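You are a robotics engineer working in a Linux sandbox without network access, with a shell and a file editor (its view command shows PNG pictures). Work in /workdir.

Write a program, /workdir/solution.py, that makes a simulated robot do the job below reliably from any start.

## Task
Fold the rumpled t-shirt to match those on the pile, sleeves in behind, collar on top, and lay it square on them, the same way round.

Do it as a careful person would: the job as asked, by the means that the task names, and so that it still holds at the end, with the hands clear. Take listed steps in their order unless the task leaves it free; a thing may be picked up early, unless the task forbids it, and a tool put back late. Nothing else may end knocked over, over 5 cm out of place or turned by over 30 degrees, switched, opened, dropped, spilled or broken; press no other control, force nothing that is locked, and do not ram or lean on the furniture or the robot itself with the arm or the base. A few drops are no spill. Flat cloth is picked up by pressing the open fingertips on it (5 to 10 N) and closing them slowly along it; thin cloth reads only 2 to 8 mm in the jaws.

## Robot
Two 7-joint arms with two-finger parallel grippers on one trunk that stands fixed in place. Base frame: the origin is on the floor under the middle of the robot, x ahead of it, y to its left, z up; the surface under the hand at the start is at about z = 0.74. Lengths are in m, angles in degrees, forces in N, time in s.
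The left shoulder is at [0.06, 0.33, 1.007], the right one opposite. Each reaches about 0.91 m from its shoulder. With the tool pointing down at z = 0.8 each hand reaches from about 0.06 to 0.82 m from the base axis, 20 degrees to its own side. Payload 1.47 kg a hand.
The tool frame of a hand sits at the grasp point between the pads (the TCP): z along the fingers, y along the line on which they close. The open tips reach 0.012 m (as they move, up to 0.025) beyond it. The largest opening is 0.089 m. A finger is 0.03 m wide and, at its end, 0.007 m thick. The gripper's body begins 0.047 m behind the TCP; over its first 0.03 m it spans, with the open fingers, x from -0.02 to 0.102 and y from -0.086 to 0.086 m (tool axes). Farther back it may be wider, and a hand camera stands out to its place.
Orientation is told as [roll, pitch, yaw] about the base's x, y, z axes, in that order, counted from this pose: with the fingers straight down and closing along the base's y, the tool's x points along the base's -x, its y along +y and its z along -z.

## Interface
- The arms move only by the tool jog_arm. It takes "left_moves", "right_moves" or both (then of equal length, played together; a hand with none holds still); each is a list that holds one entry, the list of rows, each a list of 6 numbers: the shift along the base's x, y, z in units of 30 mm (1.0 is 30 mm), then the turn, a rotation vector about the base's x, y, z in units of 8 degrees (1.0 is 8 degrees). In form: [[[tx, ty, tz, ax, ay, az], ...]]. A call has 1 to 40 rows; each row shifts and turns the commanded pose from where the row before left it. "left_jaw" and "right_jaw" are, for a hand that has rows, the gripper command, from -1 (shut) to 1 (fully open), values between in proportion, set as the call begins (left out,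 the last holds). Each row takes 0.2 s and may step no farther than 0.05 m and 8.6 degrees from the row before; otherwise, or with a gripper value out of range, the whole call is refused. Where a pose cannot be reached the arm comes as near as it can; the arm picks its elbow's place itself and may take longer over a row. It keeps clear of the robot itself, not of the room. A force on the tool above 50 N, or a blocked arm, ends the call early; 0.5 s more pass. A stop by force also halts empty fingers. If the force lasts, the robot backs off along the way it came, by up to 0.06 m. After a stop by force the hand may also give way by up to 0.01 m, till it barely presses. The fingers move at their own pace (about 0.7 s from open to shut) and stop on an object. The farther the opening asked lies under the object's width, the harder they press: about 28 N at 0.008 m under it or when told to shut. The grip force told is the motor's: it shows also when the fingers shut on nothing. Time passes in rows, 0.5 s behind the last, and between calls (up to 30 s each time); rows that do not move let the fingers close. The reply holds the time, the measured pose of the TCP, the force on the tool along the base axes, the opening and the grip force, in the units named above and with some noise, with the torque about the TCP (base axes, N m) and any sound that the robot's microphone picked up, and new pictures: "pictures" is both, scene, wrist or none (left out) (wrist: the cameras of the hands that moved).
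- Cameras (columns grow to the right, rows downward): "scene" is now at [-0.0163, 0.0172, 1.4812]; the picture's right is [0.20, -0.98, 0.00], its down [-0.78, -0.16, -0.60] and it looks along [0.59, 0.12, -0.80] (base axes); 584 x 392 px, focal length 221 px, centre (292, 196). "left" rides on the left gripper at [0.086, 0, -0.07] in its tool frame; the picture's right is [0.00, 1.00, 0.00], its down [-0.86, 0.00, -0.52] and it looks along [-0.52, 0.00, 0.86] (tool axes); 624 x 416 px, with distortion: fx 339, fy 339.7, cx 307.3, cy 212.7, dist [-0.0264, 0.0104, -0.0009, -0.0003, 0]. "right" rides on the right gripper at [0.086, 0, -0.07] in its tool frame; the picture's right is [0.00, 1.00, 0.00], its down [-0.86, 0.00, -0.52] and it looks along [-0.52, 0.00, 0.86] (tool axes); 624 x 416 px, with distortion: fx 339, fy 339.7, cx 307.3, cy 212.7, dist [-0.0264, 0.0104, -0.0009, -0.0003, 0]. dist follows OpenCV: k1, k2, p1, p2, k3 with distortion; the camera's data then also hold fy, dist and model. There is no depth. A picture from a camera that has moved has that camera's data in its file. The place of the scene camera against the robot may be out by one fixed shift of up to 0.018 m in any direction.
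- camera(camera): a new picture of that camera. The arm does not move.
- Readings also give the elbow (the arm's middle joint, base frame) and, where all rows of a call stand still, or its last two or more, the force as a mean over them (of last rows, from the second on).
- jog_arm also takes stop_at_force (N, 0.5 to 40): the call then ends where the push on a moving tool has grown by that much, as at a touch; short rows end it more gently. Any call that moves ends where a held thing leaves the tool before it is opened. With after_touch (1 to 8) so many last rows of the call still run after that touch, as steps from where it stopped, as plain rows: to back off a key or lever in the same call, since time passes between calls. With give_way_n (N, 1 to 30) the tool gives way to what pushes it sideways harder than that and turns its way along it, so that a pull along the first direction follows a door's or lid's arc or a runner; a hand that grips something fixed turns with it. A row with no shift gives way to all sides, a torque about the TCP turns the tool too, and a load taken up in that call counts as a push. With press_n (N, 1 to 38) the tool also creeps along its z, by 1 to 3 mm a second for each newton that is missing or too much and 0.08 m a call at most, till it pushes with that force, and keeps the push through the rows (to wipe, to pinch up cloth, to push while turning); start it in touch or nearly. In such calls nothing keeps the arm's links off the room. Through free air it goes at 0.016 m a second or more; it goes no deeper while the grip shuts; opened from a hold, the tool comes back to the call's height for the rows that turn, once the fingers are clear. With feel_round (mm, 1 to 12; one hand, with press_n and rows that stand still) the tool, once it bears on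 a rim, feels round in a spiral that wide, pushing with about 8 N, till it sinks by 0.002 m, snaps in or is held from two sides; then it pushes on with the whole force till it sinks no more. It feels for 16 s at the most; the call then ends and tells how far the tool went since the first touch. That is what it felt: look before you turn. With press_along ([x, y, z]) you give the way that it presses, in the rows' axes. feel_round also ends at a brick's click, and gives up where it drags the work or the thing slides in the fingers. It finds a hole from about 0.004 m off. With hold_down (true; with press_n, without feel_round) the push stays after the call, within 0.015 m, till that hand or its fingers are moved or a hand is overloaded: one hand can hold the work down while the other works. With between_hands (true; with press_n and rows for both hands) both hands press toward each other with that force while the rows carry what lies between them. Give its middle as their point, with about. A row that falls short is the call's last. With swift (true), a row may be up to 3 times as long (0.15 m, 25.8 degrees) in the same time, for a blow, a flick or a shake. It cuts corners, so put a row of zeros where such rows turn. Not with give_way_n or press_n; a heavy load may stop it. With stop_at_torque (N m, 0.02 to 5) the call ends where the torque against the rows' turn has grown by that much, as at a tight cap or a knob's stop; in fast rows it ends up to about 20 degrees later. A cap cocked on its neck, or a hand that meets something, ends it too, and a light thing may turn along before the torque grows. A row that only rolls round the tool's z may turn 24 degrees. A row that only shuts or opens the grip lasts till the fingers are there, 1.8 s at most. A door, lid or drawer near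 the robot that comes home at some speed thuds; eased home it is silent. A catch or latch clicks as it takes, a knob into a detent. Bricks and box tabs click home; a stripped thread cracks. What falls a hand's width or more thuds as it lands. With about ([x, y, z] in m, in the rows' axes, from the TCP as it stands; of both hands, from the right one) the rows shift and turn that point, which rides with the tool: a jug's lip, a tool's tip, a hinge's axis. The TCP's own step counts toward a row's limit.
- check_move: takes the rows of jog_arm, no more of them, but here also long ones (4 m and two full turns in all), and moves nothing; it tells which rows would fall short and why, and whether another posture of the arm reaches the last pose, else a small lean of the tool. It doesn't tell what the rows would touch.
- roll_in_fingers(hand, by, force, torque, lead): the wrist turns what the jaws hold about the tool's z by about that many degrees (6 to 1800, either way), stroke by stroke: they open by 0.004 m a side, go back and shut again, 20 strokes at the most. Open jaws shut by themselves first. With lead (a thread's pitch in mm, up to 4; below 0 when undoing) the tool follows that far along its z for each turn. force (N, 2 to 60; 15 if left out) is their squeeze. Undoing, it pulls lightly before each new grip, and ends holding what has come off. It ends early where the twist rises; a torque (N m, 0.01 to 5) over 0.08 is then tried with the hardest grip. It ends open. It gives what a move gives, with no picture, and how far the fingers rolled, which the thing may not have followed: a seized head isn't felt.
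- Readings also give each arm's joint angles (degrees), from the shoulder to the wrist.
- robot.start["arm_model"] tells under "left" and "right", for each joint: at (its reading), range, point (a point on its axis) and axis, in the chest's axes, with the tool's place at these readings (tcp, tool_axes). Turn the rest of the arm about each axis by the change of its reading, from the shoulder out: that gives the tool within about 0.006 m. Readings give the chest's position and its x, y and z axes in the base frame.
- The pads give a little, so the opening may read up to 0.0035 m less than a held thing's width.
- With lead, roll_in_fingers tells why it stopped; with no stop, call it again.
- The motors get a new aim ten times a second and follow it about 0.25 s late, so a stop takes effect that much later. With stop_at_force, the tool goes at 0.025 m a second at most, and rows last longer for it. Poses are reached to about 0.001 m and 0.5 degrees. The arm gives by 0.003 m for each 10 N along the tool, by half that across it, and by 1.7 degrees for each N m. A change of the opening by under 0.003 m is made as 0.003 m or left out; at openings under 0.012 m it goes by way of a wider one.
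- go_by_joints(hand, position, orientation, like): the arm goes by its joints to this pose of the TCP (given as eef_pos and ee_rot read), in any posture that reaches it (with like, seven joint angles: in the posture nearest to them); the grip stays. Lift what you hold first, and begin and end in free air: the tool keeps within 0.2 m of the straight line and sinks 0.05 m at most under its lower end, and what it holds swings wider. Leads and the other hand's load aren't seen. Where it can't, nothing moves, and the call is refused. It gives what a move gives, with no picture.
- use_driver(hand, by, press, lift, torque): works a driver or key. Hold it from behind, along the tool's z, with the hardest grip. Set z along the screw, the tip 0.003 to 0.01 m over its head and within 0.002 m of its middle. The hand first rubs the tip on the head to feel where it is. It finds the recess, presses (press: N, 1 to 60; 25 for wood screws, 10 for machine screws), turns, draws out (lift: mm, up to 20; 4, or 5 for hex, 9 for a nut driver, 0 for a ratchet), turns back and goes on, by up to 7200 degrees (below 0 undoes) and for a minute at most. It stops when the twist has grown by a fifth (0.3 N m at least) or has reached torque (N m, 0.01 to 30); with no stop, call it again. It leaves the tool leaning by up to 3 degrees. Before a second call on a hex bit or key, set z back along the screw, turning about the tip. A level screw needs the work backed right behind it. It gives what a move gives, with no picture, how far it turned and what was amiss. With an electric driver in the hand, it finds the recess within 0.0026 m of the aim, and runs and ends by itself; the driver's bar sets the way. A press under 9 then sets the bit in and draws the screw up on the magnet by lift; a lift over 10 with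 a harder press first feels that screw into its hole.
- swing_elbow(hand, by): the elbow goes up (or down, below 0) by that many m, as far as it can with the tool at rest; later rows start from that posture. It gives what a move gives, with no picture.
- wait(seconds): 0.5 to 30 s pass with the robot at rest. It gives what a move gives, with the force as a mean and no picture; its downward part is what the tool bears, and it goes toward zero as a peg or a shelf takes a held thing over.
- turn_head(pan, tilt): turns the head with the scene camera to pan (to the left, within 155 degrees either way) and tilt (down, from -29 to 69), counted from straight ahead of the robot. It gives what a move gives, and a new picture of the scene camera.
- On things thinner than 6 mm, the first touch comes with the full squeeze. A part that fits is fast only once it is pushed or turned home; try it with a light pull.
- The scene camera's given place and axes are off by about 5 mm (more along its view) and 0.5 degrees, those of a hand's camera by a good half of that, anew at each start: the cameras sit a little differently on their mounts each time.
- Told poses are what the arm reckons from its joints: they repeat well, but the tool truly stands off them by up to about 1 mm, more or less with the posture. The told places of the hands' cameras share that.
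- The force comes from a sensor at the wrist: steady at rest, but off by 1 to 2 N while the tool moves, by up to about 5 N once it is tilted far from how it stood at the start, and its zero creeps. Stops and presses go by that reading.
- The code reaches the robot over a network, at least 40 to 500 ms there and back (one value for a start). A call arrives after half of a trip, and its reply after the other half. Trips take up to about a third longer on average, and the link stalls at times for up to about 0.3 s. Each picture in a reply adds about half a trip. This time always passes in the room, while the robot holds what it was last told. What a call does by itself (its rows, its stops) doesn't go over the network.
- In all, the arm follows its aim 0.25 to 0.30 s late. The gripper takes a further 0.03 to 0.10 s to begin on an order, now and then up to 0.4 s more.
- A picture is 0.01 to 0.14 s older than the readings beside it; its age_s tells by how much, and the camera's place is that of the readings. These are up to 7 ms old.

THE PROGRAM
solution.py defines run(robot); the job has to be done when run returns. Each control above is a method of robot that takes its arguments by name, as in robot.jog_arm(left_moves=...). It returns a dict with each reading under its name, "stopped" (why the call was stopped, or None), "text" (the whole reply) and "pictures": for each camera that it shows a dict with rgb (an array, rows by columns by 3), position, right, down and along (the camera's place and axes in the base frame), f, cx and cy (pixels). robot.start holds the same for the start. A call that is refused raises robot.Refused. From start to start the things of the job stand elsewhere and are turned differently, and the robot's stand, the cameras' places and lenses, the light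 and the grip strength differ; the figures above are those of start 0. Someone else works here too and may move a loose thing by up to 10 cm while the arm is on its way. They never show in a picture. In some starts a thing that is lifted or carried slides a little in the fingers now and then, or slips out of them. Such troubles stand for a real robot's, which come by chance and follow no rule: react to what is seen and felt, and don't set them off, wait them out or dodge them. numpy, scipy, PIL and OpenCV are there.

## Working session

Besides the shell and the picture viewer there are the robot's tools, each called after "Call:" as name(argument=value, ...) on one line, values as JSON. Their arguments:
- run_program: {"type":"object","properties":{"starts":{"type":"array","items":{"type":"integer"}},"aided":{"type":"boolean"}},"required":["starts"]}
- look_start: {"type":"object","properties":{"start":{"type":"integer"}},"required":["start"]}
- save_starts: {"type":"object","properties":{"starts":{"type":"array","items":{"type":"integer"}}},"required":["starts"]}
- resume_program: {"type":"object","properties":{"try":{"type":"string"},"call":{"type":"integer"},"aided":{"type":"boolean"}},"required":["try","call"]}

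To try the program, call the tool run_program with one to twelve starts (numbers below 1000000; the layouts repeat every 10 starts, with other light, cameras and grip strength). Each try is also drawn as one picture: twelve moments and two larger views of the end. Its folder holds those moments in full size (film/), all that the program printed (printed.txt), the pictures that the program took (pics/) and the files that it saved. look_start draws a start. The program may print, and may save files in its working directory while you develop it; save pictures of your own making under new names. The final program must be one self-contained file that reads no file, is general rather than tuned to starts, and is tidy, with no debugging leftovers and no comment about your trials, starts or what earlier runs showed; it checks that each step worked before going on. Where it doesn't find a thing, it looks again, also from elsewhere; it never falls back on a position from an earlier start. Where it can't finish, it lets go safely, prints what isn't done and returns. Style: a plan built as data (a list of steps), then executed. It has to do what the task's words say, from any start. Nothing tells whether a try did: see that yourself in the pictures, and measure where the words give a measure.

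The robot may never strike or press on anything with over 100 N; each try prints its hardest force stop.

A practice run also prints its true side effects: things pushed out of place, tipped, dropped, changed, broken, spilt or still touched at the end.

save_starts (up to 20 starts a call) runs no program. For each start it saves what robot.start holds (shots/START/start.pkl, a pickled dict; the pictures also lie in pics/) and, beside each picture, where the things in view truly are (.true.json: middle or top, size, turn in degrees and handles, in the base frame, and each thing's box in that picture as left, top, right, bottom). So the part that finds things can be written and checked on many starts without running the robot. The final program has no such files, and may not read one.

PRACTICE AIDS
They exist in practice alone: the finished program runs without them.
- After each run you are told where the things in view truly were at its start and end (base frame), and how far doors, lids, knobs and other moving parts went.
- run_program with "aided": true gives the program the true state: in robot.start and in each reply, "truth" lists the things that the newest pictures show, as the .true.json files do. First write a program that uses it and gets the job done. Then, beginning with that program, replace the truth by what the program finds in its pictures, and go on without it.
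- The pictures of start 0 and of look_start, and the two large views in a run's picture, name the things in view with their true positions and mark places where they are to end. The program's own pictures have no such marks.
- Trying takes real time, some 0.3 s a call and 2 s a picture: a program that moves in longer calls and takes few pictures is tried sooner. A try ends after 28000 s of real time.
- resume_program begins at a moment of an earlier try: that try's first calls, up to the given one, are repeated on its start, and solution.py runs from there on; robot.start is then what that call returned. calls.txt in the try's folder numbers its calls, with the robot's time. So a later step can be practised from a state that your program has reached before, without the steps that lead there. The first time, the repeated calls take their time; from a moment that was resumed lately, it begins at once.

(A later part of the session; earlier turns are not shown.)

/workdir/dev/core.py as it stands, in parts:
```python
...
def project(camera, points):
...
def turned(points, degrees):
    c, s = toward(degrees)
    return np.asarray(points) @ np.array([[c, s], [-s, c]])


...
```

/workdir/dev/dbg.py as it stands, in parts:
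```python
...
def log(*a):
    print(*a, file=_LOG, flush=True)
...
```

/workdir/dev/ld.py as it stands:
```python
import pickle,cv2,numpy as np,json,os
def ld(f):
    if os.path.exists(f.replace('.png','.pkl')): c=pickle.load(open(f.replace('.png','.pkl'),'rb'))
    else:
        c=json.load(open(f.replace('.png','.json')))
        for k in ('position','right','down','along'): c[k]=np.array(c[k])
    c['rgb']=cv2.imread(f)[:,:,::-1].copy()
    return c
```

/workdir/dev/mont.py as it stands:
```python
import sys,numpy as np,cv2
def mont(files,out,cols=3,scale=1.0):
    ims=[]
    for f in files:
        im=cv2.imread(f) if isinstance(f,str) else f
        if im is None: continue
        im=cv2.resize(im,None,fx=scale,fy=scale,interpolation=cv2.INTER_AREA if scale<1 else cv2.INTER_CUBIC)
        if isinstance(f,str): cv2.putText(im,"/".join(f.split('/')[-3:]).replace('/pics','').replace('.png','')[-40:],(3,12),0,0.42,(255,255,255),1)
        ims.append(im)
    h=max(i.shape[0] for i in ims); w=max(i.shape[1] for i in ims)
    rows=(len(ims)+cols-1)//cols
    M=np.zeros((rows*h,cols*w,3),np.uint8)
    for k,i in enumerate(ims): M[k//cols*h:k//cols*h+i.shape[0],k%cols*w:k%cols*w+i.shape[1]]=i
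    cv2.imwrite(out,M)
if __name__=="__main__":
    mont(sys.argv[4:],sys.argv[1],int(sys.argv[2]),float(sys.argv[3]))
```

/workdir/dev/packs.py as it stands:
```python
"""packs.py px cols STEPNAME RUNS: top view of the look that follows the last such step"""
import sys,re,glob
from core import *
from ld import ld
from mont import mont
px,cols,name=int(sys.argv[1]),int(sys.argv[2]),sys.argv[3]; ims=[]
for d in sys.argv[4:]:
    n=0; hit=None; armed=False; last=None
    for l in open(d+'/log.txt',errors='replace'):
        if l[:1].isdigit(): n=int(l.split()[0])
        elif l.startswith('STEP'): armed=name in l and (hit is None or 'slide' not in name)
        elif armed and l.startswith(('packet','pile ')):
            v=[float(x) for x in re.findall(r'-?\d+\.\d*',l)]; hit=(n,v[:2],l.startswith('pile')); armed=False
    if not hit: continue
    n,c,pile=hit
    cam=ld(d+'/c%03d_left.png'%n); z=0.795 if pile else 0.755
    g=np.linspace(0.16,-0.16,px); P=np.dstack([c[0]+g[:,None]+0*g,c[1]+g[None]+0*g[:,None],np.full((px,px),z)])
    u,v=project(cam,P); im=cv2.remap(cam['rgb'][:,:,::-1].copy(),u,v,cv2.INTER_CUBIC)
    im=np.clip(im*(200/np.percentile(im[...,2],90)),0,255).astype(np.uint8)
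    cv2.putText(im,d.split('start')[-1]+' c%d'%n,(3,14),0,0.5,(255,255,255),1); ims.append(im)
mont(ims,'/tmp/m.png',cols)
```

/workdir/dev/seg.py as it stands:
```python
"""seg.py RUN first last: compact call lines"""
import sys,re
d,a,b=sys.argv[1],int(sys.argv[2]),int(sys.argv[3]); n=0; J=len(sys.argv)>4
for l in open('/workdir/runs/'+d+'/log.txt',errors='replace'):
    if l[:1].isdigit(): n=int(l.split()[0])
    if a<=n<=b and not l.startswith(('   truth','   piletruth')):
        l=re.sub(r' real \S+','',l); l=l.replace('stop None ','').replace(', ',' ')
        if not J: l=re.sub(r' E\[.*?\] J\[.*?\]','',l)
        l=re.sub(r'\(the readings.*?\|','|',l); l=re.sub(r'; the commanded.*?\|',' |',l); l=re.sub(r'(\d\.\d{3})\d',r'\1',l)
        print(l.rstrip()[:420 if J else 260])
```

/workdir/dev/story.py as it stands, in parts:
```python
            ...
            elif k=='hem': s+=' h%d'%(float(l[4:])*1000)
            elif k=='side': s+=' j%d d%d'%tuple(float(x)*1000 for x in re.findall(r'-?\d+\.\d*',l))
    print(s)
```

Call:
run_program(starts=[70,71,72,73,74,75,76,77,78,79], aided=true)

```text
start 70: the program ran to its end; ended at 314 s after 126 calls; force stops 0; side effects: none; picture: runs/044_start70/film.png
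truly, at the start (base frame, m): rumpled orange t-shirt middle [0.573, 0.05, 0.766], its own corners (two of the hem, then the upper outer ends) [[0.518, 0.026, 0.746], [0.544, 0.074, 0.742], [0.583, 0.017, 0.741], [0.57, 0.196, 0.747]], the middle of its top edge [0.612, 0.089, 0.742], 20% lying open; folded orange t-shirt middle [0.555, 0.507, 0.771], turned -89.0 degrees
truly, at the end (base frame, m): rumpled orange t-shirt middle [0.549, 0.502, 0.792], its own corners (two of the hem, then the upper outer ends) [[0.669, 0.539, 0.797], [0.665, 0.453, 0.791], [0.556, 0.547, 0.79], [0.589, 0.54, 0.791]], the middle of its top edge [0.661, 0.508, 0.788], 27% lying open; folded orange t-shirt middle [0.561, 0.509, 0.771], turned -88.0 degrees; folded orange t-shirt middle [0.57, 0.506, 0.75], turned -89.0 degrees
Done: the shirt lies folded on the pile.

start 71: the program ran to its end; ended at 558 s after 207 calls; force stops 0; side effects: none; picture: runs/044_start71/film.png
truly, at the start (base frame, m): rumpled orange t-shirt middle [0.662, 0.251, 0.766], its own corners (two of the hem, then the upper outer ends) [[0.611, 0.22, 0.746], [0.63, 0.27, 0.742], [0.677, 0.22, 0.741], [0.637, 0.395, 0.747]], the middle of its top edge [0.695, 0.295, 0.742], 20% lying open; red plug middle [0.648, -0.25, 0.746], turned -90.0 degrees; folded orange t-shirt middle [0.604, 0.607, 0.771], turned -89.0 degrees
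truly, at the end (base frame, m): rumpled orange t-shirt middle [0.592, 0.599, 0.792], its own corners (two of the hem, then the upper outer ends) [[0.71, 0.641, 0.792], [0.716, 0.562, 0.791], [0.638, 0.594, 0.796], [0.593, 0.633, 0.79]], the middle of its top edge [0.694, 0.616, 0.787], 28% lying open; folded orange t-shirt middle [0.6, 0.608, 0.771], turned -87.0 degrees; folded orange t-shirt middle [0.606, 0.602, 0.75], turned -90.0 degrees
Done: the shirt lies folded on the pile.

start 72: the program ran to its end; ended at 734 s after 275 calls; force stops 0; side effects: none; picture: runs/044_start72/film.png
truly, at the start (base frame, m): rumpled orange t-shirt middle [0.518, 0.03, 0.766], its own corners (two of the hem, then the upper outer ends) [[0.46, 0.019, 0.746], [0.494, 0.059, 0.742], [0.521, -0.004, 0.741], [0.545, 0.174, 0.747]], the middle of its top edge [0.565, 0.06, 0.742], 20% lying open; red plug middle [0.498, -0.35, 0.746], turned -90.0 degrees; folded orange t-shirt middle [0.454, 0.507, 0.771], turned -89.0 degrees; folded orange t-shirt middle [0.463, 0.512, 0.75], turned -91.0 degrees
truly, at the end (base frame, m): rumpled orange t-shirt middle [0.439, 0.514, 0.792], its own corners (two of the hem, then the upper outer ends) [[0.561, 0.553, 0.792], [0.575, 0.476, 0.795], [0.445, 0.532, 0.786], [0.454, 0.551, 0.792]], the middle of its top edge [0.541, 0.52, 0.787], 29% lying open; folded orange t-shirt middle [0.454, 0.512, 0.771], turned -88.0 degrees; folded orange t-shirt middle [0.464, 0.51, 0.75], turned -89.0 degrees
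Done: the shirt lies folded on the pile.

start 73: the program ran to its end; ended at 365 s after 133 calls; force stops 0; side effects: none; picture: runs/044_start73/film.png
truly, at the start (base frame, m): rumpled orange t-shirt middle [0.525, 0.011, 0.766], its own corners (two of the hem, then the upper outer ends) [[0.471, -0.014, 0.746], [0.495, 0.034, 0.742], [0.536, -0.022, 0.741], [0.517, 0.157, 0.747]], the middle of its top edge [0.563, 0.051, 0.742], 21% lying open; red plug middle [0.498, -0.45, 0.746], turned -90.0 degrees; folded orange t-shirt middle [0.455, 0.407, 0.771], turned -89.0 degrees; folded orange t-shirt middle [0.463, 0.412, 0.75], turned -91.0 degrees
truly, at the end (base frame, m): rumpled orange t-shirt middle [0.446, 0.401, 0.791], its own corners (two of the hem, then the upper outer ends) [[0.57, 0.435, 0.785], [0.572, 0.359, 0.781], [0.484, 0.423, 0.786], [0.45, 0.489, 0.798]], the middle of its top edge [0.548, 0.411, 0.788], 28% lying open; folded orange t-shirt middle [0.432, 0.408, 0.771], turned -89.0 degrees; folded orange t-shirt middle [0.453, 0.403, 0.75], turned -90.0 degrees
Done: the shirt lies folded on the pile.

start 74: the program ran to its end; ended at 843 s after 323 calls; force stops 0; side effects: none; picture: runs/044_start74/film.png
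truly, at the start (base frame, m): rumpled orange t-shirt middle [0.633, 0.122, 0.766], its own corners (two of the hem, then the upper outer ends) [[0.581, 0.092, 0.746], [0.601, 0.142, 0.742], [0.647, 0.09, 0.741], [0.613, 0.266, 0.747]], the middle of its top edge [0.668, 0.164, 0.742], 20% lying open; folded orange t-shirt middle [0.555, 0.507, 0.771], turned -89.0 degrees
truly, at the end (base frame, m): rumpled orange t-shirt middle [0.549, 0.509, 0.792], its own corners (two of the hem, then the upper outer ends) [[0.662, 0.528, 0.789], [0.665, 0.49, 0.792], [0.577, 0.446, 0.79], [0.573, 0.474, 0.806]], the middle of its top edge [0.661, 0.505, 0.79], 26% lying open; folded orange t-shirt middle [0.553, 0.509, 0.771], turned -88.0 degrees; folded orange t-shirt middle [0.563, 0.507, 0.75], turned -90.0 degrees
Done: the shirt lies folded on the pile.

start 75: the program ran to its end; ended at 360 s after 134 calls; force stops 0; side effects: none; picture: runs/044_start75/film.png
truly, at the start (base frame, m): rumpled orange t-shirt middle [0.476, -0.044, 0.766], its own corners (two of the hem, then the upper outer ends) [[0.417, -0.043, 0.746], [0.459, -0.011, 0.742], [0.472, -0.079, 0.741], [0.534, 0.09, 0.747]], the middle of its top edge [0.528, -0.025, 0.742], 20% lying open; folded orange t-shirt middle [0.504, 0.357, 0.771], turned -89.0 degrees; folded orange t-shirt middle [0.513, 0.362, 0.75], turned -91.0 degrees; red plug middle [0.548, -0.5, 0.746], turned -90.0 degrees
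truly, at the end (base frame, m): rumpled orange t-shirt middle [0.492, 0.354, 0.79], its own corners (two of the hem, then the upper outer ends) [[0.617, 0.382, 0.788], [0.63, 0.309, 0.774], [0.516, 0.39, 0.791], [0.525, 0.327, 0.792]], the middle of its top edge [0.589, 0.353, 0.791], 29% lying open; folded orange t-shirt middle [0.486, 0.359, 0.771], turned -87.0 degrees; folded orange t-shirt middle [0.498, 0.356, 0.75], turned -89.0 degrees
Done: the shirt lies folded on the pile.

start 76: the program ran to its end; ended at 375 s after 135 calls; force stops 0; side effects: none; picture: runs/044_start76/film.png
truly, at the start (base frame, m): rumpled orange t-shirt middle [0.623, 0.22, 0.766], its own corners (two of the hem, then the upper outer ends) [[0.583, 0.176, 0.746], [0.588, 0.23, 0.742], [0.646, 0.193, 0.741], [0.563, 0.353, 0.747]], the middle of its top edge [0.644, 0.271, 0.742], 20% lying open; red plug middle [0.598, -0.25, 0.746], turned -90.0 degrees; folded orange t-shirt middle [0.554, 0.607, 0.771], turned -89.0 degrees; folded orange t-shirt middle [0.563, 0.612, 0.75], turned -91.0 degrees
truly, at the end (base frame, m): rumpled orange t-shirt middle [0.558, 0.604, 0.788], its own corners (two of the hem, then the upper outer ends) [[0.686, 0.633, 0.775], [0.672, 0.529, 0.772], [0.589, 0.64, 0.788], [0.588, 0.6, 0.792]], the middle of its top edge [0.66, 0.602, 0.789], 29% lying open; folded orange t-shirt middle [0.538, 0.621, 0.771], turned -88.0 degrees; folded orange t-shirt middle [0.564, 0.609, 0.75], turned -90.0 degrees
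Done: the shirt lies folded on the pile.

start 77: the program ran to its end; ended at 367 s after 136 calls; force stops 0; side effects: none; picture: runs/044_start77/film.png
truly, at the start (base frame, m): rumpled orange t-shirt middle [0.564, 0.232, 0.766], its own corners (two of the hem, then the upper outer ends) [[0.506, 0.22, 0.746], [0.54, 0.261, 0.742], [0.568, 0.198, 0.741], [0.59, 0.376, 0.747]], the middle of its top edge [0.61, 0.262, 0.742], 20% lying open; red plug middle [0.548, -0.25, 0.746], turned -90.0 degrees
truly, at the end (base frame, m): rumpled orange t-shirt middle [0.504, 0.611, 0.791], its own corners (two of the hem, then the upper outer ends) [[0.62, 0.656, 0.792], [0.633, 0.587, 0.787], [0.526, 0.623, 0.794], [0.526, 0.589, 0.791]], the middle of its top edge [0.608, 0.624, 0.787], 29% lying open; folded orange t-shirt middle [0.512, 0.613, 0.771], turned -89.0 degrees; folded orange t-shirt middle [0.518, 0.609, 0.75], turned -89.0 degrees
Done: the shirt lies folded on the pile.

start 78: the program ran to its end; ended at 457 s after 165 calls; force stops 0; side effects: none; picture: runs/044_start78/film.png
truly, at the start (base frame, m): rumpled orange t-shirt middle [0.574, 0.211, 0.766], its own corners (two of the hem, then the upper outer ends) [[0.532, 0.169, 0.746], [0.539, 0.222, 0.742], [0.596, 0.183, 0.741], [0.519, 0.346, 0.747]], the middle of its top edge [0.597, 0.261, 0.742], 21% lying open; red plug middle [0.548, -0.25, 0.746], turned -90.0 degrees; folded orange t-shirt middle [0.504, 0.607, 0.771], turned -89.0 degrees; folded orange t-shirt middle [0.513, 0.612, 0.75], turned -91.0 degrees
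truly, at the end (base frame, m): rumpled orange t-shirt middle [0.497, 0.618, 0.792], its own corners (two of the hem, then the upper outer ends) [[0.61, 0.647, 0.792], [0.609, 0.6, 0.793], [0.527, 0.662, 0.79], [0.53, 0.679, 0.798]], the middle of its top edge [0.608, 0.622, 0.79], 27% lying open; folded orange t-shirt middle [0.506, 0.611, 0.771], turned -87.0 degrees; folded orange t-shirt middle [0.516, 0.61, 0.75], turned -89.0 degrees
Done: the shirt lies folded on the pile.

start 79: the program ran to its end; ended at 398 s after 136 calls; force stops 0; side effects: none; picture: runs/044_start79/film.png
truly, at the start (base frame, m): rumpled orange t-shirt middle [0.473, -0.092, 0.766], its own corners (two of the hem, then the upper outer ends) [[0.42, -0.121, 0.746], [0.442, -0.071, 0.742], [0.486, -0.125, 0.741], [0.457, 0.053, 0.747]], the middle of its top edge [0.508, -0.051, 0.742], 20% lying open; red plug middle [0.448, -0.5, 0.746], turned -90.0 degrees; folded orange t-shirt middle [0.404, 0.357, 0.771], turned -89.0 degrees; folded orange t-shirt middle [0.413, 0.362, 0.75], turned -91.0 degrees
truly, at the end (base frame, m): rumpled orange t-shirt middle [0.395, 0.357, 0.791], its own corners (two of the hem, then the upper outer ends) [[0.525, 0.396, 0.791], [0.538, 0.32, 0.79], [0.399, 0.391, 0.786], [0.393, 0.321, 0.797]], the middle of its top edge [0.489, 0.373, 0.787], 30% lying open; folded orange t-shirt middle [0.421, 0.359, 0.771], turned -88.0 degrees; folded orange t-shirt middle [0.433, 0.357, 0.75], turned -88.0 degrees
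Done: the shirt lies folded on the pile.
```

```bash
cd /workdir/dev && python3 story.py ../runs/044_start* | sed -E 's/ \|@/ |/g; s/a[0-9]+ o[12][0-9] h[0-9]+ //g'; for s in 73 75 76 79 70; do echo $s; grep -E "^(STEP (slide|draw|pat)|   piletruth|pile )" ../runs/044_start$s/log.txt | awk '/STEP slide the pile up/{f=1} f' | sed -E "s/   piletruth \{'centre': (\[[^]]*\]).*'yaw': ([^,]*),.*/ T\1 \2/; s/ flare.*//" | tr '\n' ' ' | sed 's/STEP/\n  /g'; echo; done; python3 packs.py 300 5 "pile back" ../runs/044_start*
```

```text
70: |8 OPEN |22 a88 o49 h200 OPEN |36 a79 o92 h345 HEM b4 c4 t228/257 j53 d-19 |L@50 a183 o94 j-1 d10 |R@62 a182 o90 j4 d16 |COL@74 |FETCH@86 |STACK@97 |PAT@109 |BACK@118 END None
71: |8 OPEN |22 a75 o50 h204 OPEN |36 a80 o81 h311 HEM b8 c18 t219/201 |50 a181 o89 h342 SLEEVES b11 c3 t223/223 |64 a181 o89 h342 HEM b4 c8 t222/208 |78 a180 o91 h344 HEM b6 c12 t223/197 |92 a178 o90 h332 SLEEVES b30 c20 t213/215 |106 a180 o85 h332 HEM b7 c11 t225/201 j44 d-8 |L@120 a179 o87 j-3 d22 |R@132 a178 o93 j6 d7 |COL@144 |FETCH@156 TROUBLE a move ended early (stopped in row 2 (le |FETCH@167 |STACK@178 |PAT@190 |BACK@199 END None
72: |8 OPEN |23 a73 o48 h178 OPEN |38 a82 o82 h344 HEM b5 c14 t229/213 j54 d-4 |L@52 a179 o92 j9 d5 |R@64 a178 o94 j9 d-1 |COL@77 a178 o46 j12 d92 AFRESH fold collar end over h226 |90 UNFOLD |105 a359 o73 h220 OPEN |120 a268 o55 h212 OPEN |135 a176 o65 h247 OPEN b59 c36 t209/200 |150 a181 o79 h324 HEM b61 c78 t200/223 |164 a175 o85 h335 SLEEVES b46 c28 t250/222 |179 a179 o83 h340 HEM b2 c7 t223/221 j46 d-6 |L@193 a180 o92 j-4 d9 |R@205 a179 o94 j4 d5 |COL@218 |FETCH@230 |STACK@244 |PAT@257 |BACK@267 END None
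73: |9 OPEN |24 a77 o48 h194 OPEN |39 a82 o83 h339 HEM b11 c8 t201/217 j43 d-9 |L@53 a178 o92 j-1 d13 |R@66 a177 o95 j1 d6 |COL@78 |FETCH@90 |STACK@101 |PAT@114 |BACK@125 END None
74: |8 OPEN |22 a74 o46 h173 OPEN |37 a82 o82 h332 HEM b9 c8 t198/214 j44 d-20 |L@51 MISSED ['right'] a179 o94 j2 d3 |R@68 a178 o93 j7 d-2 |COL@80 a179 o46 j14 d91 AFRESH fold collar end over h216 |93 UNFOLD |107 a358 o68 h227 OPEN |121 a89 o56 h171 OPEN |135 a86 o50 h169 OPEN |149 a163 o67 h222 OPEN |163 a0 o70 h288 HEM b95 c74 t217/176 |177 a11 o81 h319 SLEEVES SIDE |191 a89 o79 h332 HEM b87 c52 t191/171 |205 a181 o79 h336 HEM b71 c79 t174/160 |219 a180 o80 h336 SLEEVES b25 c17 t237/211 |233 a180 o88 h338 HEM b2 c8 t232/218 j50 d-12 |L@247 a180 o93 j1 d8 |R@259 a179 o91 j-6 d10 |COL@271 |FETCH@283 |STACK@294 |PAT@306 |BACK@315 END None
75: |9 OPEN |25 a77 o48 h178 OPEN |40 a84 o73 h341 HEM b5 c6 t234/256 j56 d-12 |L@54 a180 o96 j5 d6 |R@67 a179 o94 j0 d6 |COL@79 |FETCH@91 |STACK@102 |PAT@115 |BACK@126 END None
76: |9 OPEN |24 a73 o50 h173 OPEN |39 a59 o71 h343 HEM b3 c23 t216/216 j44 d-10 |L@53 a179 o93 j1 d4 |R@65 a178 o95 j6 d0 |COL@78 |FETCH@90 |STACK@104 |PAT@117 |BACK@127 END None
77: |9 OPEN |24 a295 o43 h68 OPEN |40 a81 o88 h337 HEM b14 c10 t213/215 j41 d-8 |L@54 a182 o92 j0 d9 |R@66 a181 o95 j6 d6 |COL@79 |FETCH@91 |STACK@105 |PAT@118 |BACK@128 END None
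78: |9 OPEN |24 a76 o49 h187 OPEN |39 a81 o81 h332 HEM b27 c55 t195/211 |54 a179 o90 h322 SLEEVES b32 c28 t212/220 |69 a180 o86 h336 HEM b3 c6 t222/222 j45 d-6 |L@83 a181 o89 j-1 d14 |R@95 a178 o91 j-3 d7 |COL@108 |FETCH@120 |STACK@134 |PAT@147 |BACK@157 END None
79: |9 OPEN |25 a74 o45 h171 OPEN |41 a85 o76 h323 HEM b11 c16 t219/256 j50 d-17 |L@55 a181 o94 j3 d7 |R@68 a180 o92 j5 d11 |COL@80 |FETCH@92 |STACK@103 |PAT@117 |BACK@128 END None
73

   slide the pile up to it  T[0.455, 0.407, 0.771] -89.0  T[0.463, 0.412, 0.75] -91.0 pile [0.458 0.404] [0.231 0.207] angle 1.2 pile [0.42  0.015] [0.229 0.206] angle -5.3 
   draw it onto the pile pile [0.419 0.009] [0.243 0.218] angle -9.0 
   pat it smooth pile [0.418 0.007] [0.243 0.221] angle -9.6 
   slide the pile back  T[0.432, 0.408, 0.771] -89.0  T[0.453, 0.403, 0.75] -90.0 pile [0.445 0.395] [0.242 0.214] angle -0.6 
75

   slide the pile up to it  T[0.504, 0.357, 0.771] -89.0  T[0.513, 0.362, 0.75] -91.0 pile [0.5   0.357] [0.232 0.209] angle 1.4 pile [ 0.442 -0.044] [0.24  0.208] angle 0.0 
   draw it onto the pile pile [ 0.443 -0.05 ] [0.243 0.222] angle -1.9 
   pat it smooth pile [ 0.443 -0.049] [0.243 0.226] angle -1.5 
   slide the pile back  T[0.486, 0.359, 0.771] -87.0  T[0.498, 0.356, 0.75] -89.0 pile [0.492 0.357] [0.242 0.224] angle 3.6 
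76

   slide the pile up to it  T[0.554, 0.607, 0.771] -89.0  T[0.563, 0.612, 0.75] -91.0 pile [0.556 0.611] [0.233 0.209] angle 0.9 pile [0.472 0.078] [0.232 0.204] angle -0.1 
   draw it onto the pile pile [0.463 0.064] [0.249 0.22 ] angle -6.8 
   pat it smooth pile [0.463 0.064] [0.249 0.22 ] angle -7.2 
   slide the pile back  T[0.538, 0.621, 0.771] -88.0  T[0.564, 0.609, 0.75] -90.0 pile [0.554 0.614] [0.25  0.228] angle -0.7 
79

   slide the pile up to it  T[0.404, 0.357, 0.771] -89.0  T[0.413, 0.362, 0.75] -91.0 pile [0.406 0.356] [0.232 0.207] angle 1.0 pile [ 0.4   -0.036] [0.23  0.209] angle -1.4 
   draw it onto the pile pile [ 0.392 -0.037] [0.252 0.21 ] angle -0.2 
   pat it smooth pile [ 0.391 -0.038] [0.254 0.212] angle 0.2 
   slide the pile back  T[0.421, 0.359, 0.771] -88.0  T[0.433, 0.357, 0.75] -88.0 pile [0.413 0.355] [0.252 0.21 ] angle 2.3 
70

   slide the pile up to it  T[0.555, 0.507, 0.771] -89.0  T[0.563, 0.512, 0.75] -91.0 pile [0.555 0.509] [0.233 0.209] angle 1.1 pile [ 0.488 -0.   ] [0.236 0.207] angle 2.4 
   draw it onto the pile pile [ 0.48  -0.006] [0.231 0.206] angle 1.5 
   pat it smooth pile [ 0.48  -0.007] [0.235 0.206] angle 1.7 
   slide the pile back  T[0.561, 0.509, 0.771] -88.0  T[0.57, 0.506, 0.75] -89.0 pile [0.554 0.503] [0.238 0.21 ] angle 1.3 
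```

View /tmp/m.png

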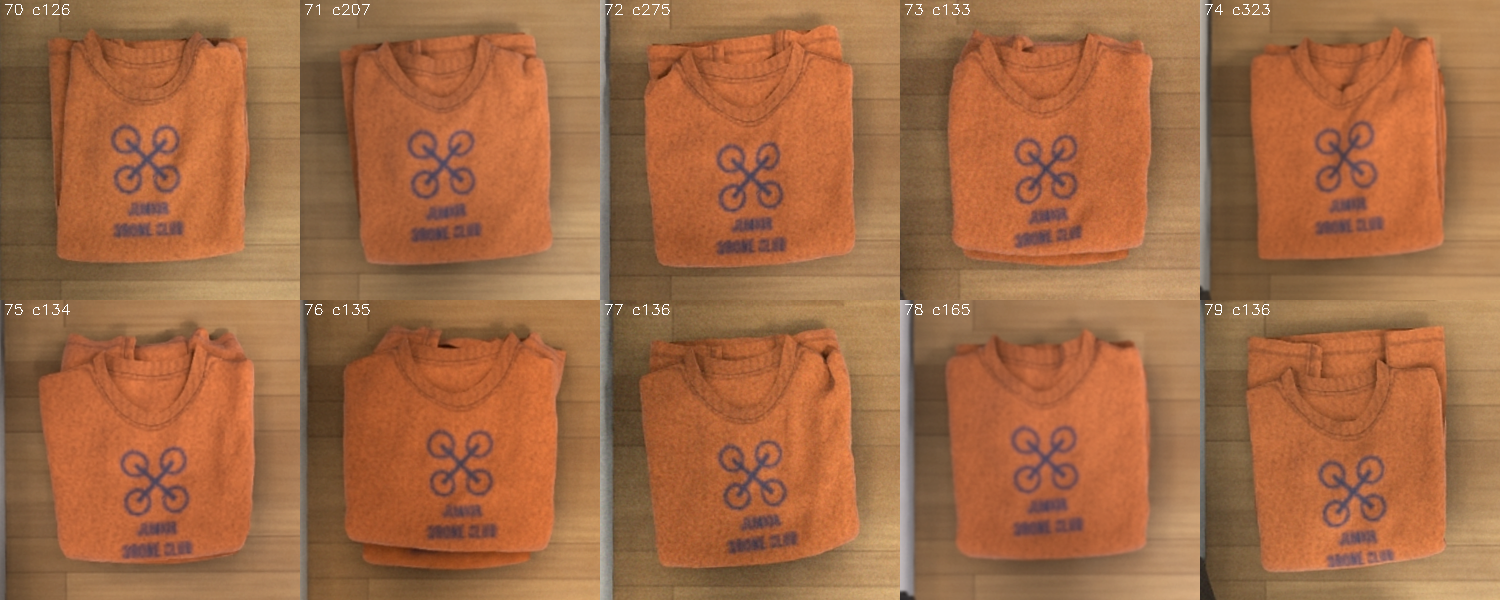

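```bash
cd /workdir/dev && cat > stk.py <<'E'
import sys,re
from core import *
from ld import ld
from mont import mont
ims=[]
for d in sys.argv[1:]:
    n=0; ks={}
    for l in open(d+'/log.txt',errors='replace'):
        if l[:1].isdigit(): n=int(l.split()[0])
        elif l.startswith('STEP'): ks[l[5:].strip()]=n
        elif l.startswith('pile ') and 'draw it onto the pile' not in ks: c=[float(x) for x in re.findall(r'-?\d+\.\d*',l)][:2]
    for name in ('draw it onto the pile','pat it smooth','slide the pile back'):
        if name not in ks: continue
        k=ks[name]; cam=ld(d+'/c%03d_right.png'%k); gx=np.linspace(0.43,-0.15,435); gy=np.linspace(0.17,-0.17,255)
        P=np.dstack([c[0]+gx[:,None]+0*gy,c[1]+gy[None]+0*gx[:,None],np.full((435,255),0.775)])
        u,v=project(cam,P); im=cv2.remap(cam['rgb'][:,:,::-1].copy(),u,v,cv2.INTER_CUBIC)
        im=np.clip(im*(200/np.percentile(im[...,2],90)),0,255).astype(np.uint8)
        for x in (0.122,-0.122): cv2.line(im,(0,int((0.43-x)*750)),(25,int((0.43-x)*750)),(0,255,0),1)
        cv2.putText(im,d[-2:]+' '+name[:5],(3,14),0,0.5,(255,255,255),1); ims.append(im)
mont(ims,'/tmp/m.png',6)
E
python3 stk.py ../runs/044_start{73,75,76,79}; python3 seg.py ../runs/044_start76 108 113 | cut -c1-230;  python3 seg.py ../runs/044_start79 106 112 | cut -c1-230; grep -E "^packet" ../runs/044_start{73,75,76,79}/log.txt | cut -c13-150 | uniq | grep -v None
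```

```text
108 jog_arm t 283.1 |l [0.648 0.157 0.777] [0.1 0.0 -132.1] F[0.5 0.2 1.0] o0.045 g0.1 |r [0.643 -0.008 0.776] [-0.4 0.0 130.1] F[-0.5 0.6 0.7] o0.044 g0.0
109 jog_arm t 284.4 |l [0.649 0.156 0.774] [0.2 0.0 -132.1] F[0.3 0.2 2.8] o0.045 g0.4 |r [0.643 -0.007 0.772] [-0.4 0.0 130.1] F[-1.7 0.2 3.6] o0.044 g0.1
110 jog_arm t 290.5 |l [0.650 0.154 0.774] [0.1 0.1 -132.5] F[1.1 -1.8 6.4] o0.006 g4.3 |r [0.645 -0.005 0.773] [-0.9 0.0 130.3] F[1.0 3.6 5.9] o0.004 g28.4
111 jog_arm t 294.4 |l [0.376 0.160 0.818] [0.0 0.0 -131.0] F[0.6 -1.1 1.1] o0.002 g27.5 |r [0.374 -0.007 0.817] [0.7 0.3 130.6] F[0.8 1.4 1.7] o0.004 g28.0
112 jog_arm t 296.3 |l [0.376 0.161 0.878] [-0.4 -0.1 -131.0] F[0.2 0.0 0.3] o0.034 g0.0 |r [0.373 -0.008 0.877] [0.8 0.1 130.7] F[-0.1 0.3 0.5] o0.034 g0.1
113 jog_arm t 297.6 |l [0.440 0.300 1.009] [0.1 0.0 -130.8] F[0.9 -0.1 -0.1] o0.034 g0.0 |r [0.439 -0.018 1.009] [-0.1 -0.2 130.7] F[-0.5 0.4 0.2] o0.034 g0.1
106 jog_arm t 304.0 |l [0.581 0.042 0.829] [0.0 0.2 -131.0] F[0.0 -0.3 0.3] o0.045 g0.2 |r [0.582 -0.119 0.829] [-0.1 0.0 131.0] F[-0.1 0.1 0.1] o0.044 g0.1
107 jog_arm t 306.1 |l [0.581 0.042 0.777] [-0.3 0.0 -131.4] F[0.2 0.4 1.5] o0.045 g0.6 |r [0.582 -0.118 0.778] [0.1 -0.1 130.5] F[-0.4 -0.1 0.8] o0.044 g0.1
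108 jog_arm t 307.7 |l [0.581 0.042 0.773] [-0.2 0.0 -131.5] F[0.0 0.4 2.5] o0.045 g0.6 |r [0.583 -0.118 0.772] [-0.2 0.0 130.5] F[-0.8 -0.2 3.3] o0.044 g0.1
109 jog_arm t 309.3 |l [0.581 0.042 0.772] [0.1 0.0 -131.4] F[-0.1 0.7 4.4] o0.045 g0.2 |r [0.583 -0.117 0.771] [-0.3 0.0 130.5] F[-0.3 -0.2 4.5] o0.044 g0.3
110 jog_arm t 311.9 |l [0.582 0.04 0.773] [0.5 0.0 -131.7] F[2.5 -2.9 5.6] o0.007 g18.8 |r [0.584 -0.115 0.773] [-0.8 -0.1 130.5] F[1.1 3.0 5.9] o0.006 g18.4
111 jog_arm t 315.6 |l [0.306 0.048 0.819] [-0.1 0.0 -132.2] F[1.4 -4.2 2.1] o0.007 g18.9 |r [0.305 -0.115 0.819] [0.3 -0.1 129.9] F[0.2 4.3 1.2] o0.006 g17.7
112 jog_arm t 318.9 |l [0.304 0.050 0.877] [-0.4 0.0 -132.1] F[0.2 0.0 0.0] o0.035 g0.0 |r [0.303 -0.118 0.877] [0.7 -0.2 129.6] F[-0.3 -0.2 0.1] o0.035 g0.0
start73/log.txt:packet [ 0.688 -0.001] [0.225 0.213] angle -3.4 flare 1.6 jut 0.009 print 0.0041 [-0.02  -0.006] creases 49
start73/log.txt:packet [ 0.688 -0.001] [0.224 0.212] angle -3.6 flare 1.6 jut 0.008 print 0.0042 [-0.02  -0.007] creases 48
start75/log.txt:packet [ 0.684 -0.053] [0.223 0.209] angle -1.6 flare 0.5 jut 0.013 print 0.0055 [-0.028  0.002] creases 32
start75/log.txt:packet [ 0.69  -0.053] [0.215 0.21 ] angle -1.8 flare 0.3 jut 0.012 print 0.0058 [-0.033  0.002] creases 32
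start76/log.txt:packet [0.742 0.073] [0.228 0.227] angle -1.2 flare -1.6 jut 0.012 print 0.0058 [-0.024 -0.013] creases 3
start76/log.txt:packet [0.741 0.074] [0.228 0.227] angle -1.1 flare -1.6 jut 0.012 print 0.0058 [-0.023 -0.013] creases 3
start79/log.txt:packet [ 0.675 -0.039] [0.226 0.208] angle -0.3 flare 1.8 jut 0.010 print 0.0047 [-0.044 -0.002] creases 21
start79/log.txt:packet [ 0.675 -0.04 ] [0.227 0.208] angle -0.3 flare 1.9 jut 0.008 print 0.0050 [-0.044 -0.002] creases 21
```

View /tmp/m.png

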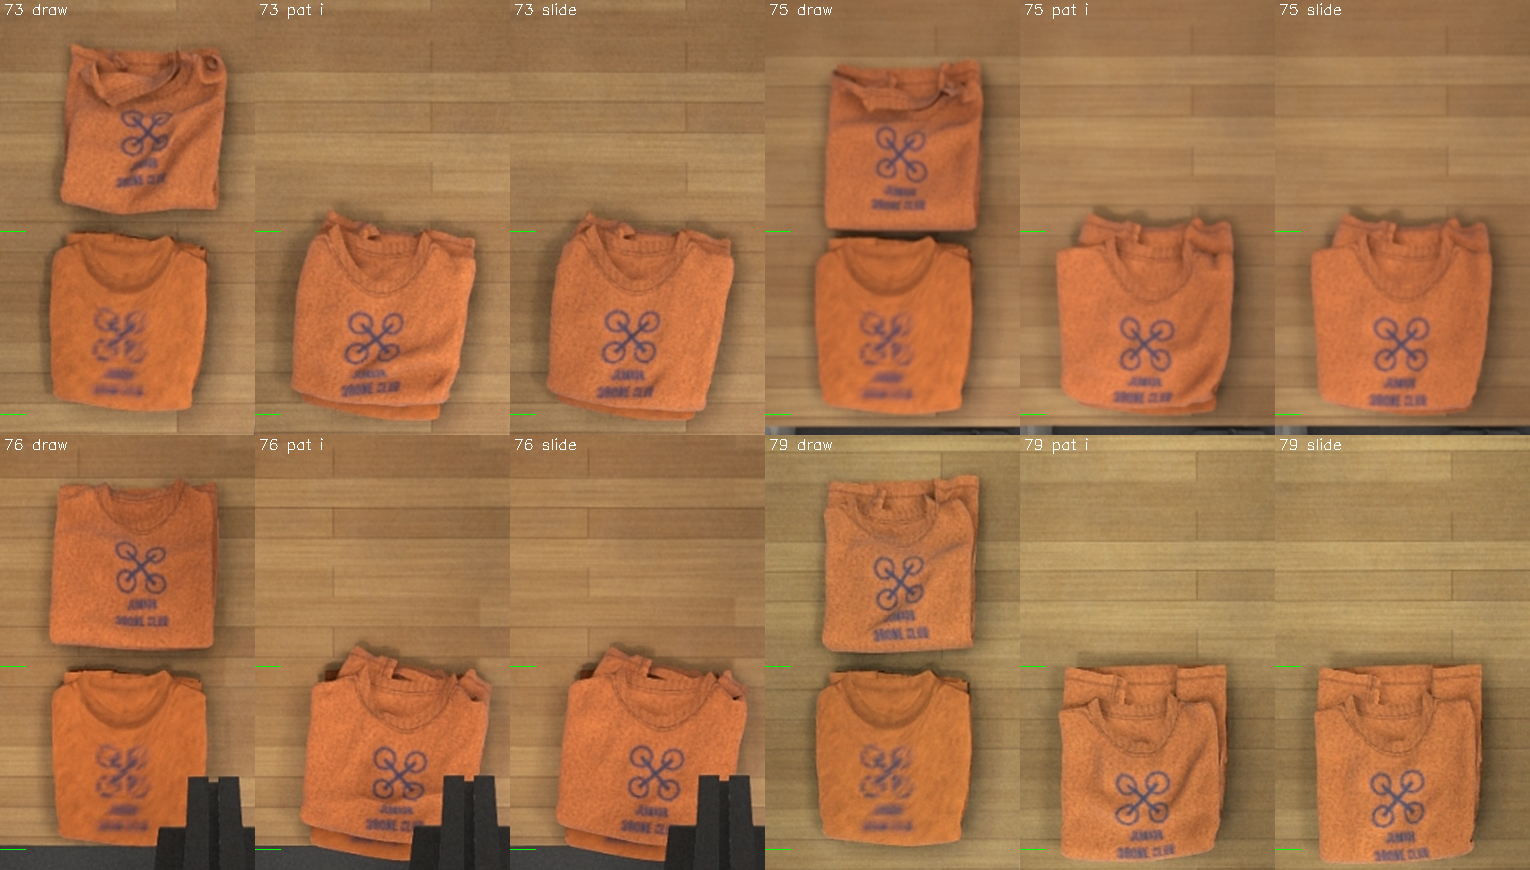

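```bash
cd /workdir/dev && cat > ends.py <<'E'
"""true end state: the shirt's corners against the pile's top shirt, and the shear in the pile"""
import sys,ast,numpy as np
from core import turned
for d in sys.argv[1:]:
    T=P=None; P=[]; ok=False
    for l in open(d+'/log.txt',errors='replace'):
        if l[:1].isdigit(): cur=[]
        elif l.startswith('   truth'): T=ast.literal_eval(l[9:])
        elif l.startswith('   piletruth'): cur.append(ast.literal_eval(l[13:])); P=cur
        elif l.startswith('END None'): ok=True
    if not ok: continue
    P=sorted(P,key=lambda p:-p['centre'][2]); c=np.array(P[0]['centre'][:2]); a=P[0]['yaw']+90
    k=turned(np.array(T['corners'])[:,:2]-c,-a)*1000; nk=turned(np.array(T['neck'][:2])-c,-a)*1000
    sh=(c-P[-1]['centre'][:2])*1000
    print(d[-11:-8],d[-2:],'shear %3d %3d'%tuple(sh),'| near %4d %4d far %4d %4d left %4d %4d right %4d %4d | neck %3d %3d top %d'%(k[0,0]+122,k[1,0]+122,k[3,0]-122,k[2,0]-122,k[0,1]-107,k[3,1]-107,k[1,1]+107,k[2,1]+107,nk[0]-122,nk[1],(T['top_z']-0.781)*1000))
E
python3 ends.py ../runs/03[6-9]_start* ../runs/044_start*; python3 colg.py ../runs/044_start*
```

```text
036 30 shear -31  11 | near   42   57 far   42   24 left  -28  -33 right   -7  -27 | neck  11   6 top 37
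036 31 shear -13   4 | near    9   24 far  -17   15 left  -22   -5 right   -3   23 | neck  -1  22 top 34
036 32 shear -10   4 | near   14   10 far    4   -2 left   -5   -5 right    4    2 | neck -32  17 top 31
036 33 shear -11   4 | near    0   10 far   -4    0 left   -5    5 right    4    1 | neck -32  -8 top 32
036 34 shear -10   3 | near    7   22 far   -7   -9 left  -15   -7 right    5   -6 | neck -15  -8 top 31
036 36 shear -10  -1 | near    5   10 far    2    0 left   -5  -10 right   18   15 | neck -26  15 top 39
036 37 shear  -9  -5 | near    6   28 far   -7   -3 left   -8    4 right   -5   -2 | neck -25  40 top 39
036 38 shear   0   0 | near    6    5 far   -6  -13 left   -6  -14 right   11   -1 | neck -25 -11 top 35
037 40 shear -10   2 | near   12   11 far  -13   -6 left  -11    7 right   19    9 | neck -34  19 top 35
037 42 shear -11   1 | near    3   23 far  -25   -1 left  -17   12 right    3   11 | neck -24 -15 top 48
037 43 shear -11   2 | near   19   15 far   -5   -3 left   -5   12 right    2    6 | neck -22   2 top 33
037 48 shear -18   2 | near   15   33 far   -8   -4 left  -14    0 right    7    0 | neck -26 -12 top 43
038 50 shear -10   5 | near   10   13 far   -3   -7 left  -18  -12 right    7  -12 | neck -28   0 top 35
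038 51 shear -10   1 | near   -2    3 far  -20  -26 left  -17  -15 right    8   -8 | neck -23  -5 top 33
038 52 shear -16   1 | near   15   26 far    6   10 left  -30  -15 right    4   12 | neck -27  -3 top 37
038 53 shear -11   1 | near    9   13 far   -1    6 left  -17   -2 right    4   11 | neck -40  -7 top 39
038 54 shear  -7   3 | near    9   18 far    0    2 left  -10   -6 right   16    6 | neck -14   0 top 35
038 55 shear -10   3 | near    6   15 far    4   -5 left  -14  -17 right    2   -3 | neck -31   1 top 33
038 56 shear  -7   0 | near    6    8 far  -21  -17 left  -13   -2 right    3    2 | neck -23   3 top 32
038 57 shear -14   3 | near    9   14 far  -10  -14 left  -18  -20 right    2   -8 | neck -25 -22 top 34
038 58 shear -11   4 | near    6   21 far   -1    3 left  -22   -3 right   -5    7 | neck -27  16 top 34
039 60 shear -11   2 | near   13    9 far  -28  -17 left  -17    1 right    5   -5 | neck  -4 -12 top 36
039 61 shear -10   4 | near    1   11 far  -12  -10 left  -16  -10 right    3   -4 | neck -34   1 top 33
039 62 shear  -8   3 | near    8   13 far   -7    1 left  -16   -1 right   -3    0 | neck -26   0 top 34
039 63 shear -12   2 | near   13   19 far   -5  -15 left  -20  -19 right   15   -7 | neck -24  -7 top 34
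039 64 shear  -7   4 | near   20   12 far    4    0 left    1  -30 right    5    6 | neck -26 -21 top 33
039 65 shear  -7   7 | near   15    8 far    4   -6 left  -11  -16 right   -1  -10 | neck -28  -9 top 33
039 66 shear  -7   2 | near   15   13 far    0    0 left  -15    0 right    7    4 | neck -31   6 top 36
039 67 shear  -9   9 | near    8   11 far   -2   -4 left  -11   -8 right  -13   -5 | neck -30  -7 top 32
039 68 shear -10   3 | near   25   20 far    8    0 left  -13  -16 right    4   -4 | neck -21 -12 top 37
039 69 shear -10   1 | near    5   19 far   -8    6 left   -9    4 right   10   15 | neck -31  -6 top 34
044 70 shear  -8   3 | near    6    6 far  -10  -13 left  -13   -8 right    3   -5 | neck -22  -4 top 31
044 71 shear  -6   6 | near    2   10 far  -14   -7 left  -21   -3 right   -4    2 | neck -27   3 top 32
044 72 shear -10   2 | near    0   10 far  -13    1 left   -9    0 right    1   10 | neck -34   4 top 30
044 73 shear -21   4 | near   27  257 far -214   25 left -211  -18 right   -4  185 | neck  -5   0 top 31
044 74 shear  -9   2 | near    6   15 far   -7   -6 left   -6  -13 right   11   13 | neck -14  -7 top 35
044 75 shear -12   3 | near   20   21 far   21   17 left  -16  -23 right   11    5 | neck -19 -11 top 29
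044 76 shear -25  12 | near   25  250 far -199   33 left -213  -10 right  -35  165 | neck   0 -23 top 28
044 77 shear  -6   4 | near    0   27 far   -5    8 left  -11   -1 right   -5   13 | neck -25   9 top 32
044 78 shear -10   1 | near   12    6 far   -8  -13 left   -2   -3 right   15   18 | neck -19   5 top 31
044 79 shear -12   2 | near  -14    2 far   -7   -1 left  -18   -2 right    8    0 | neck -53  11 top 29
```

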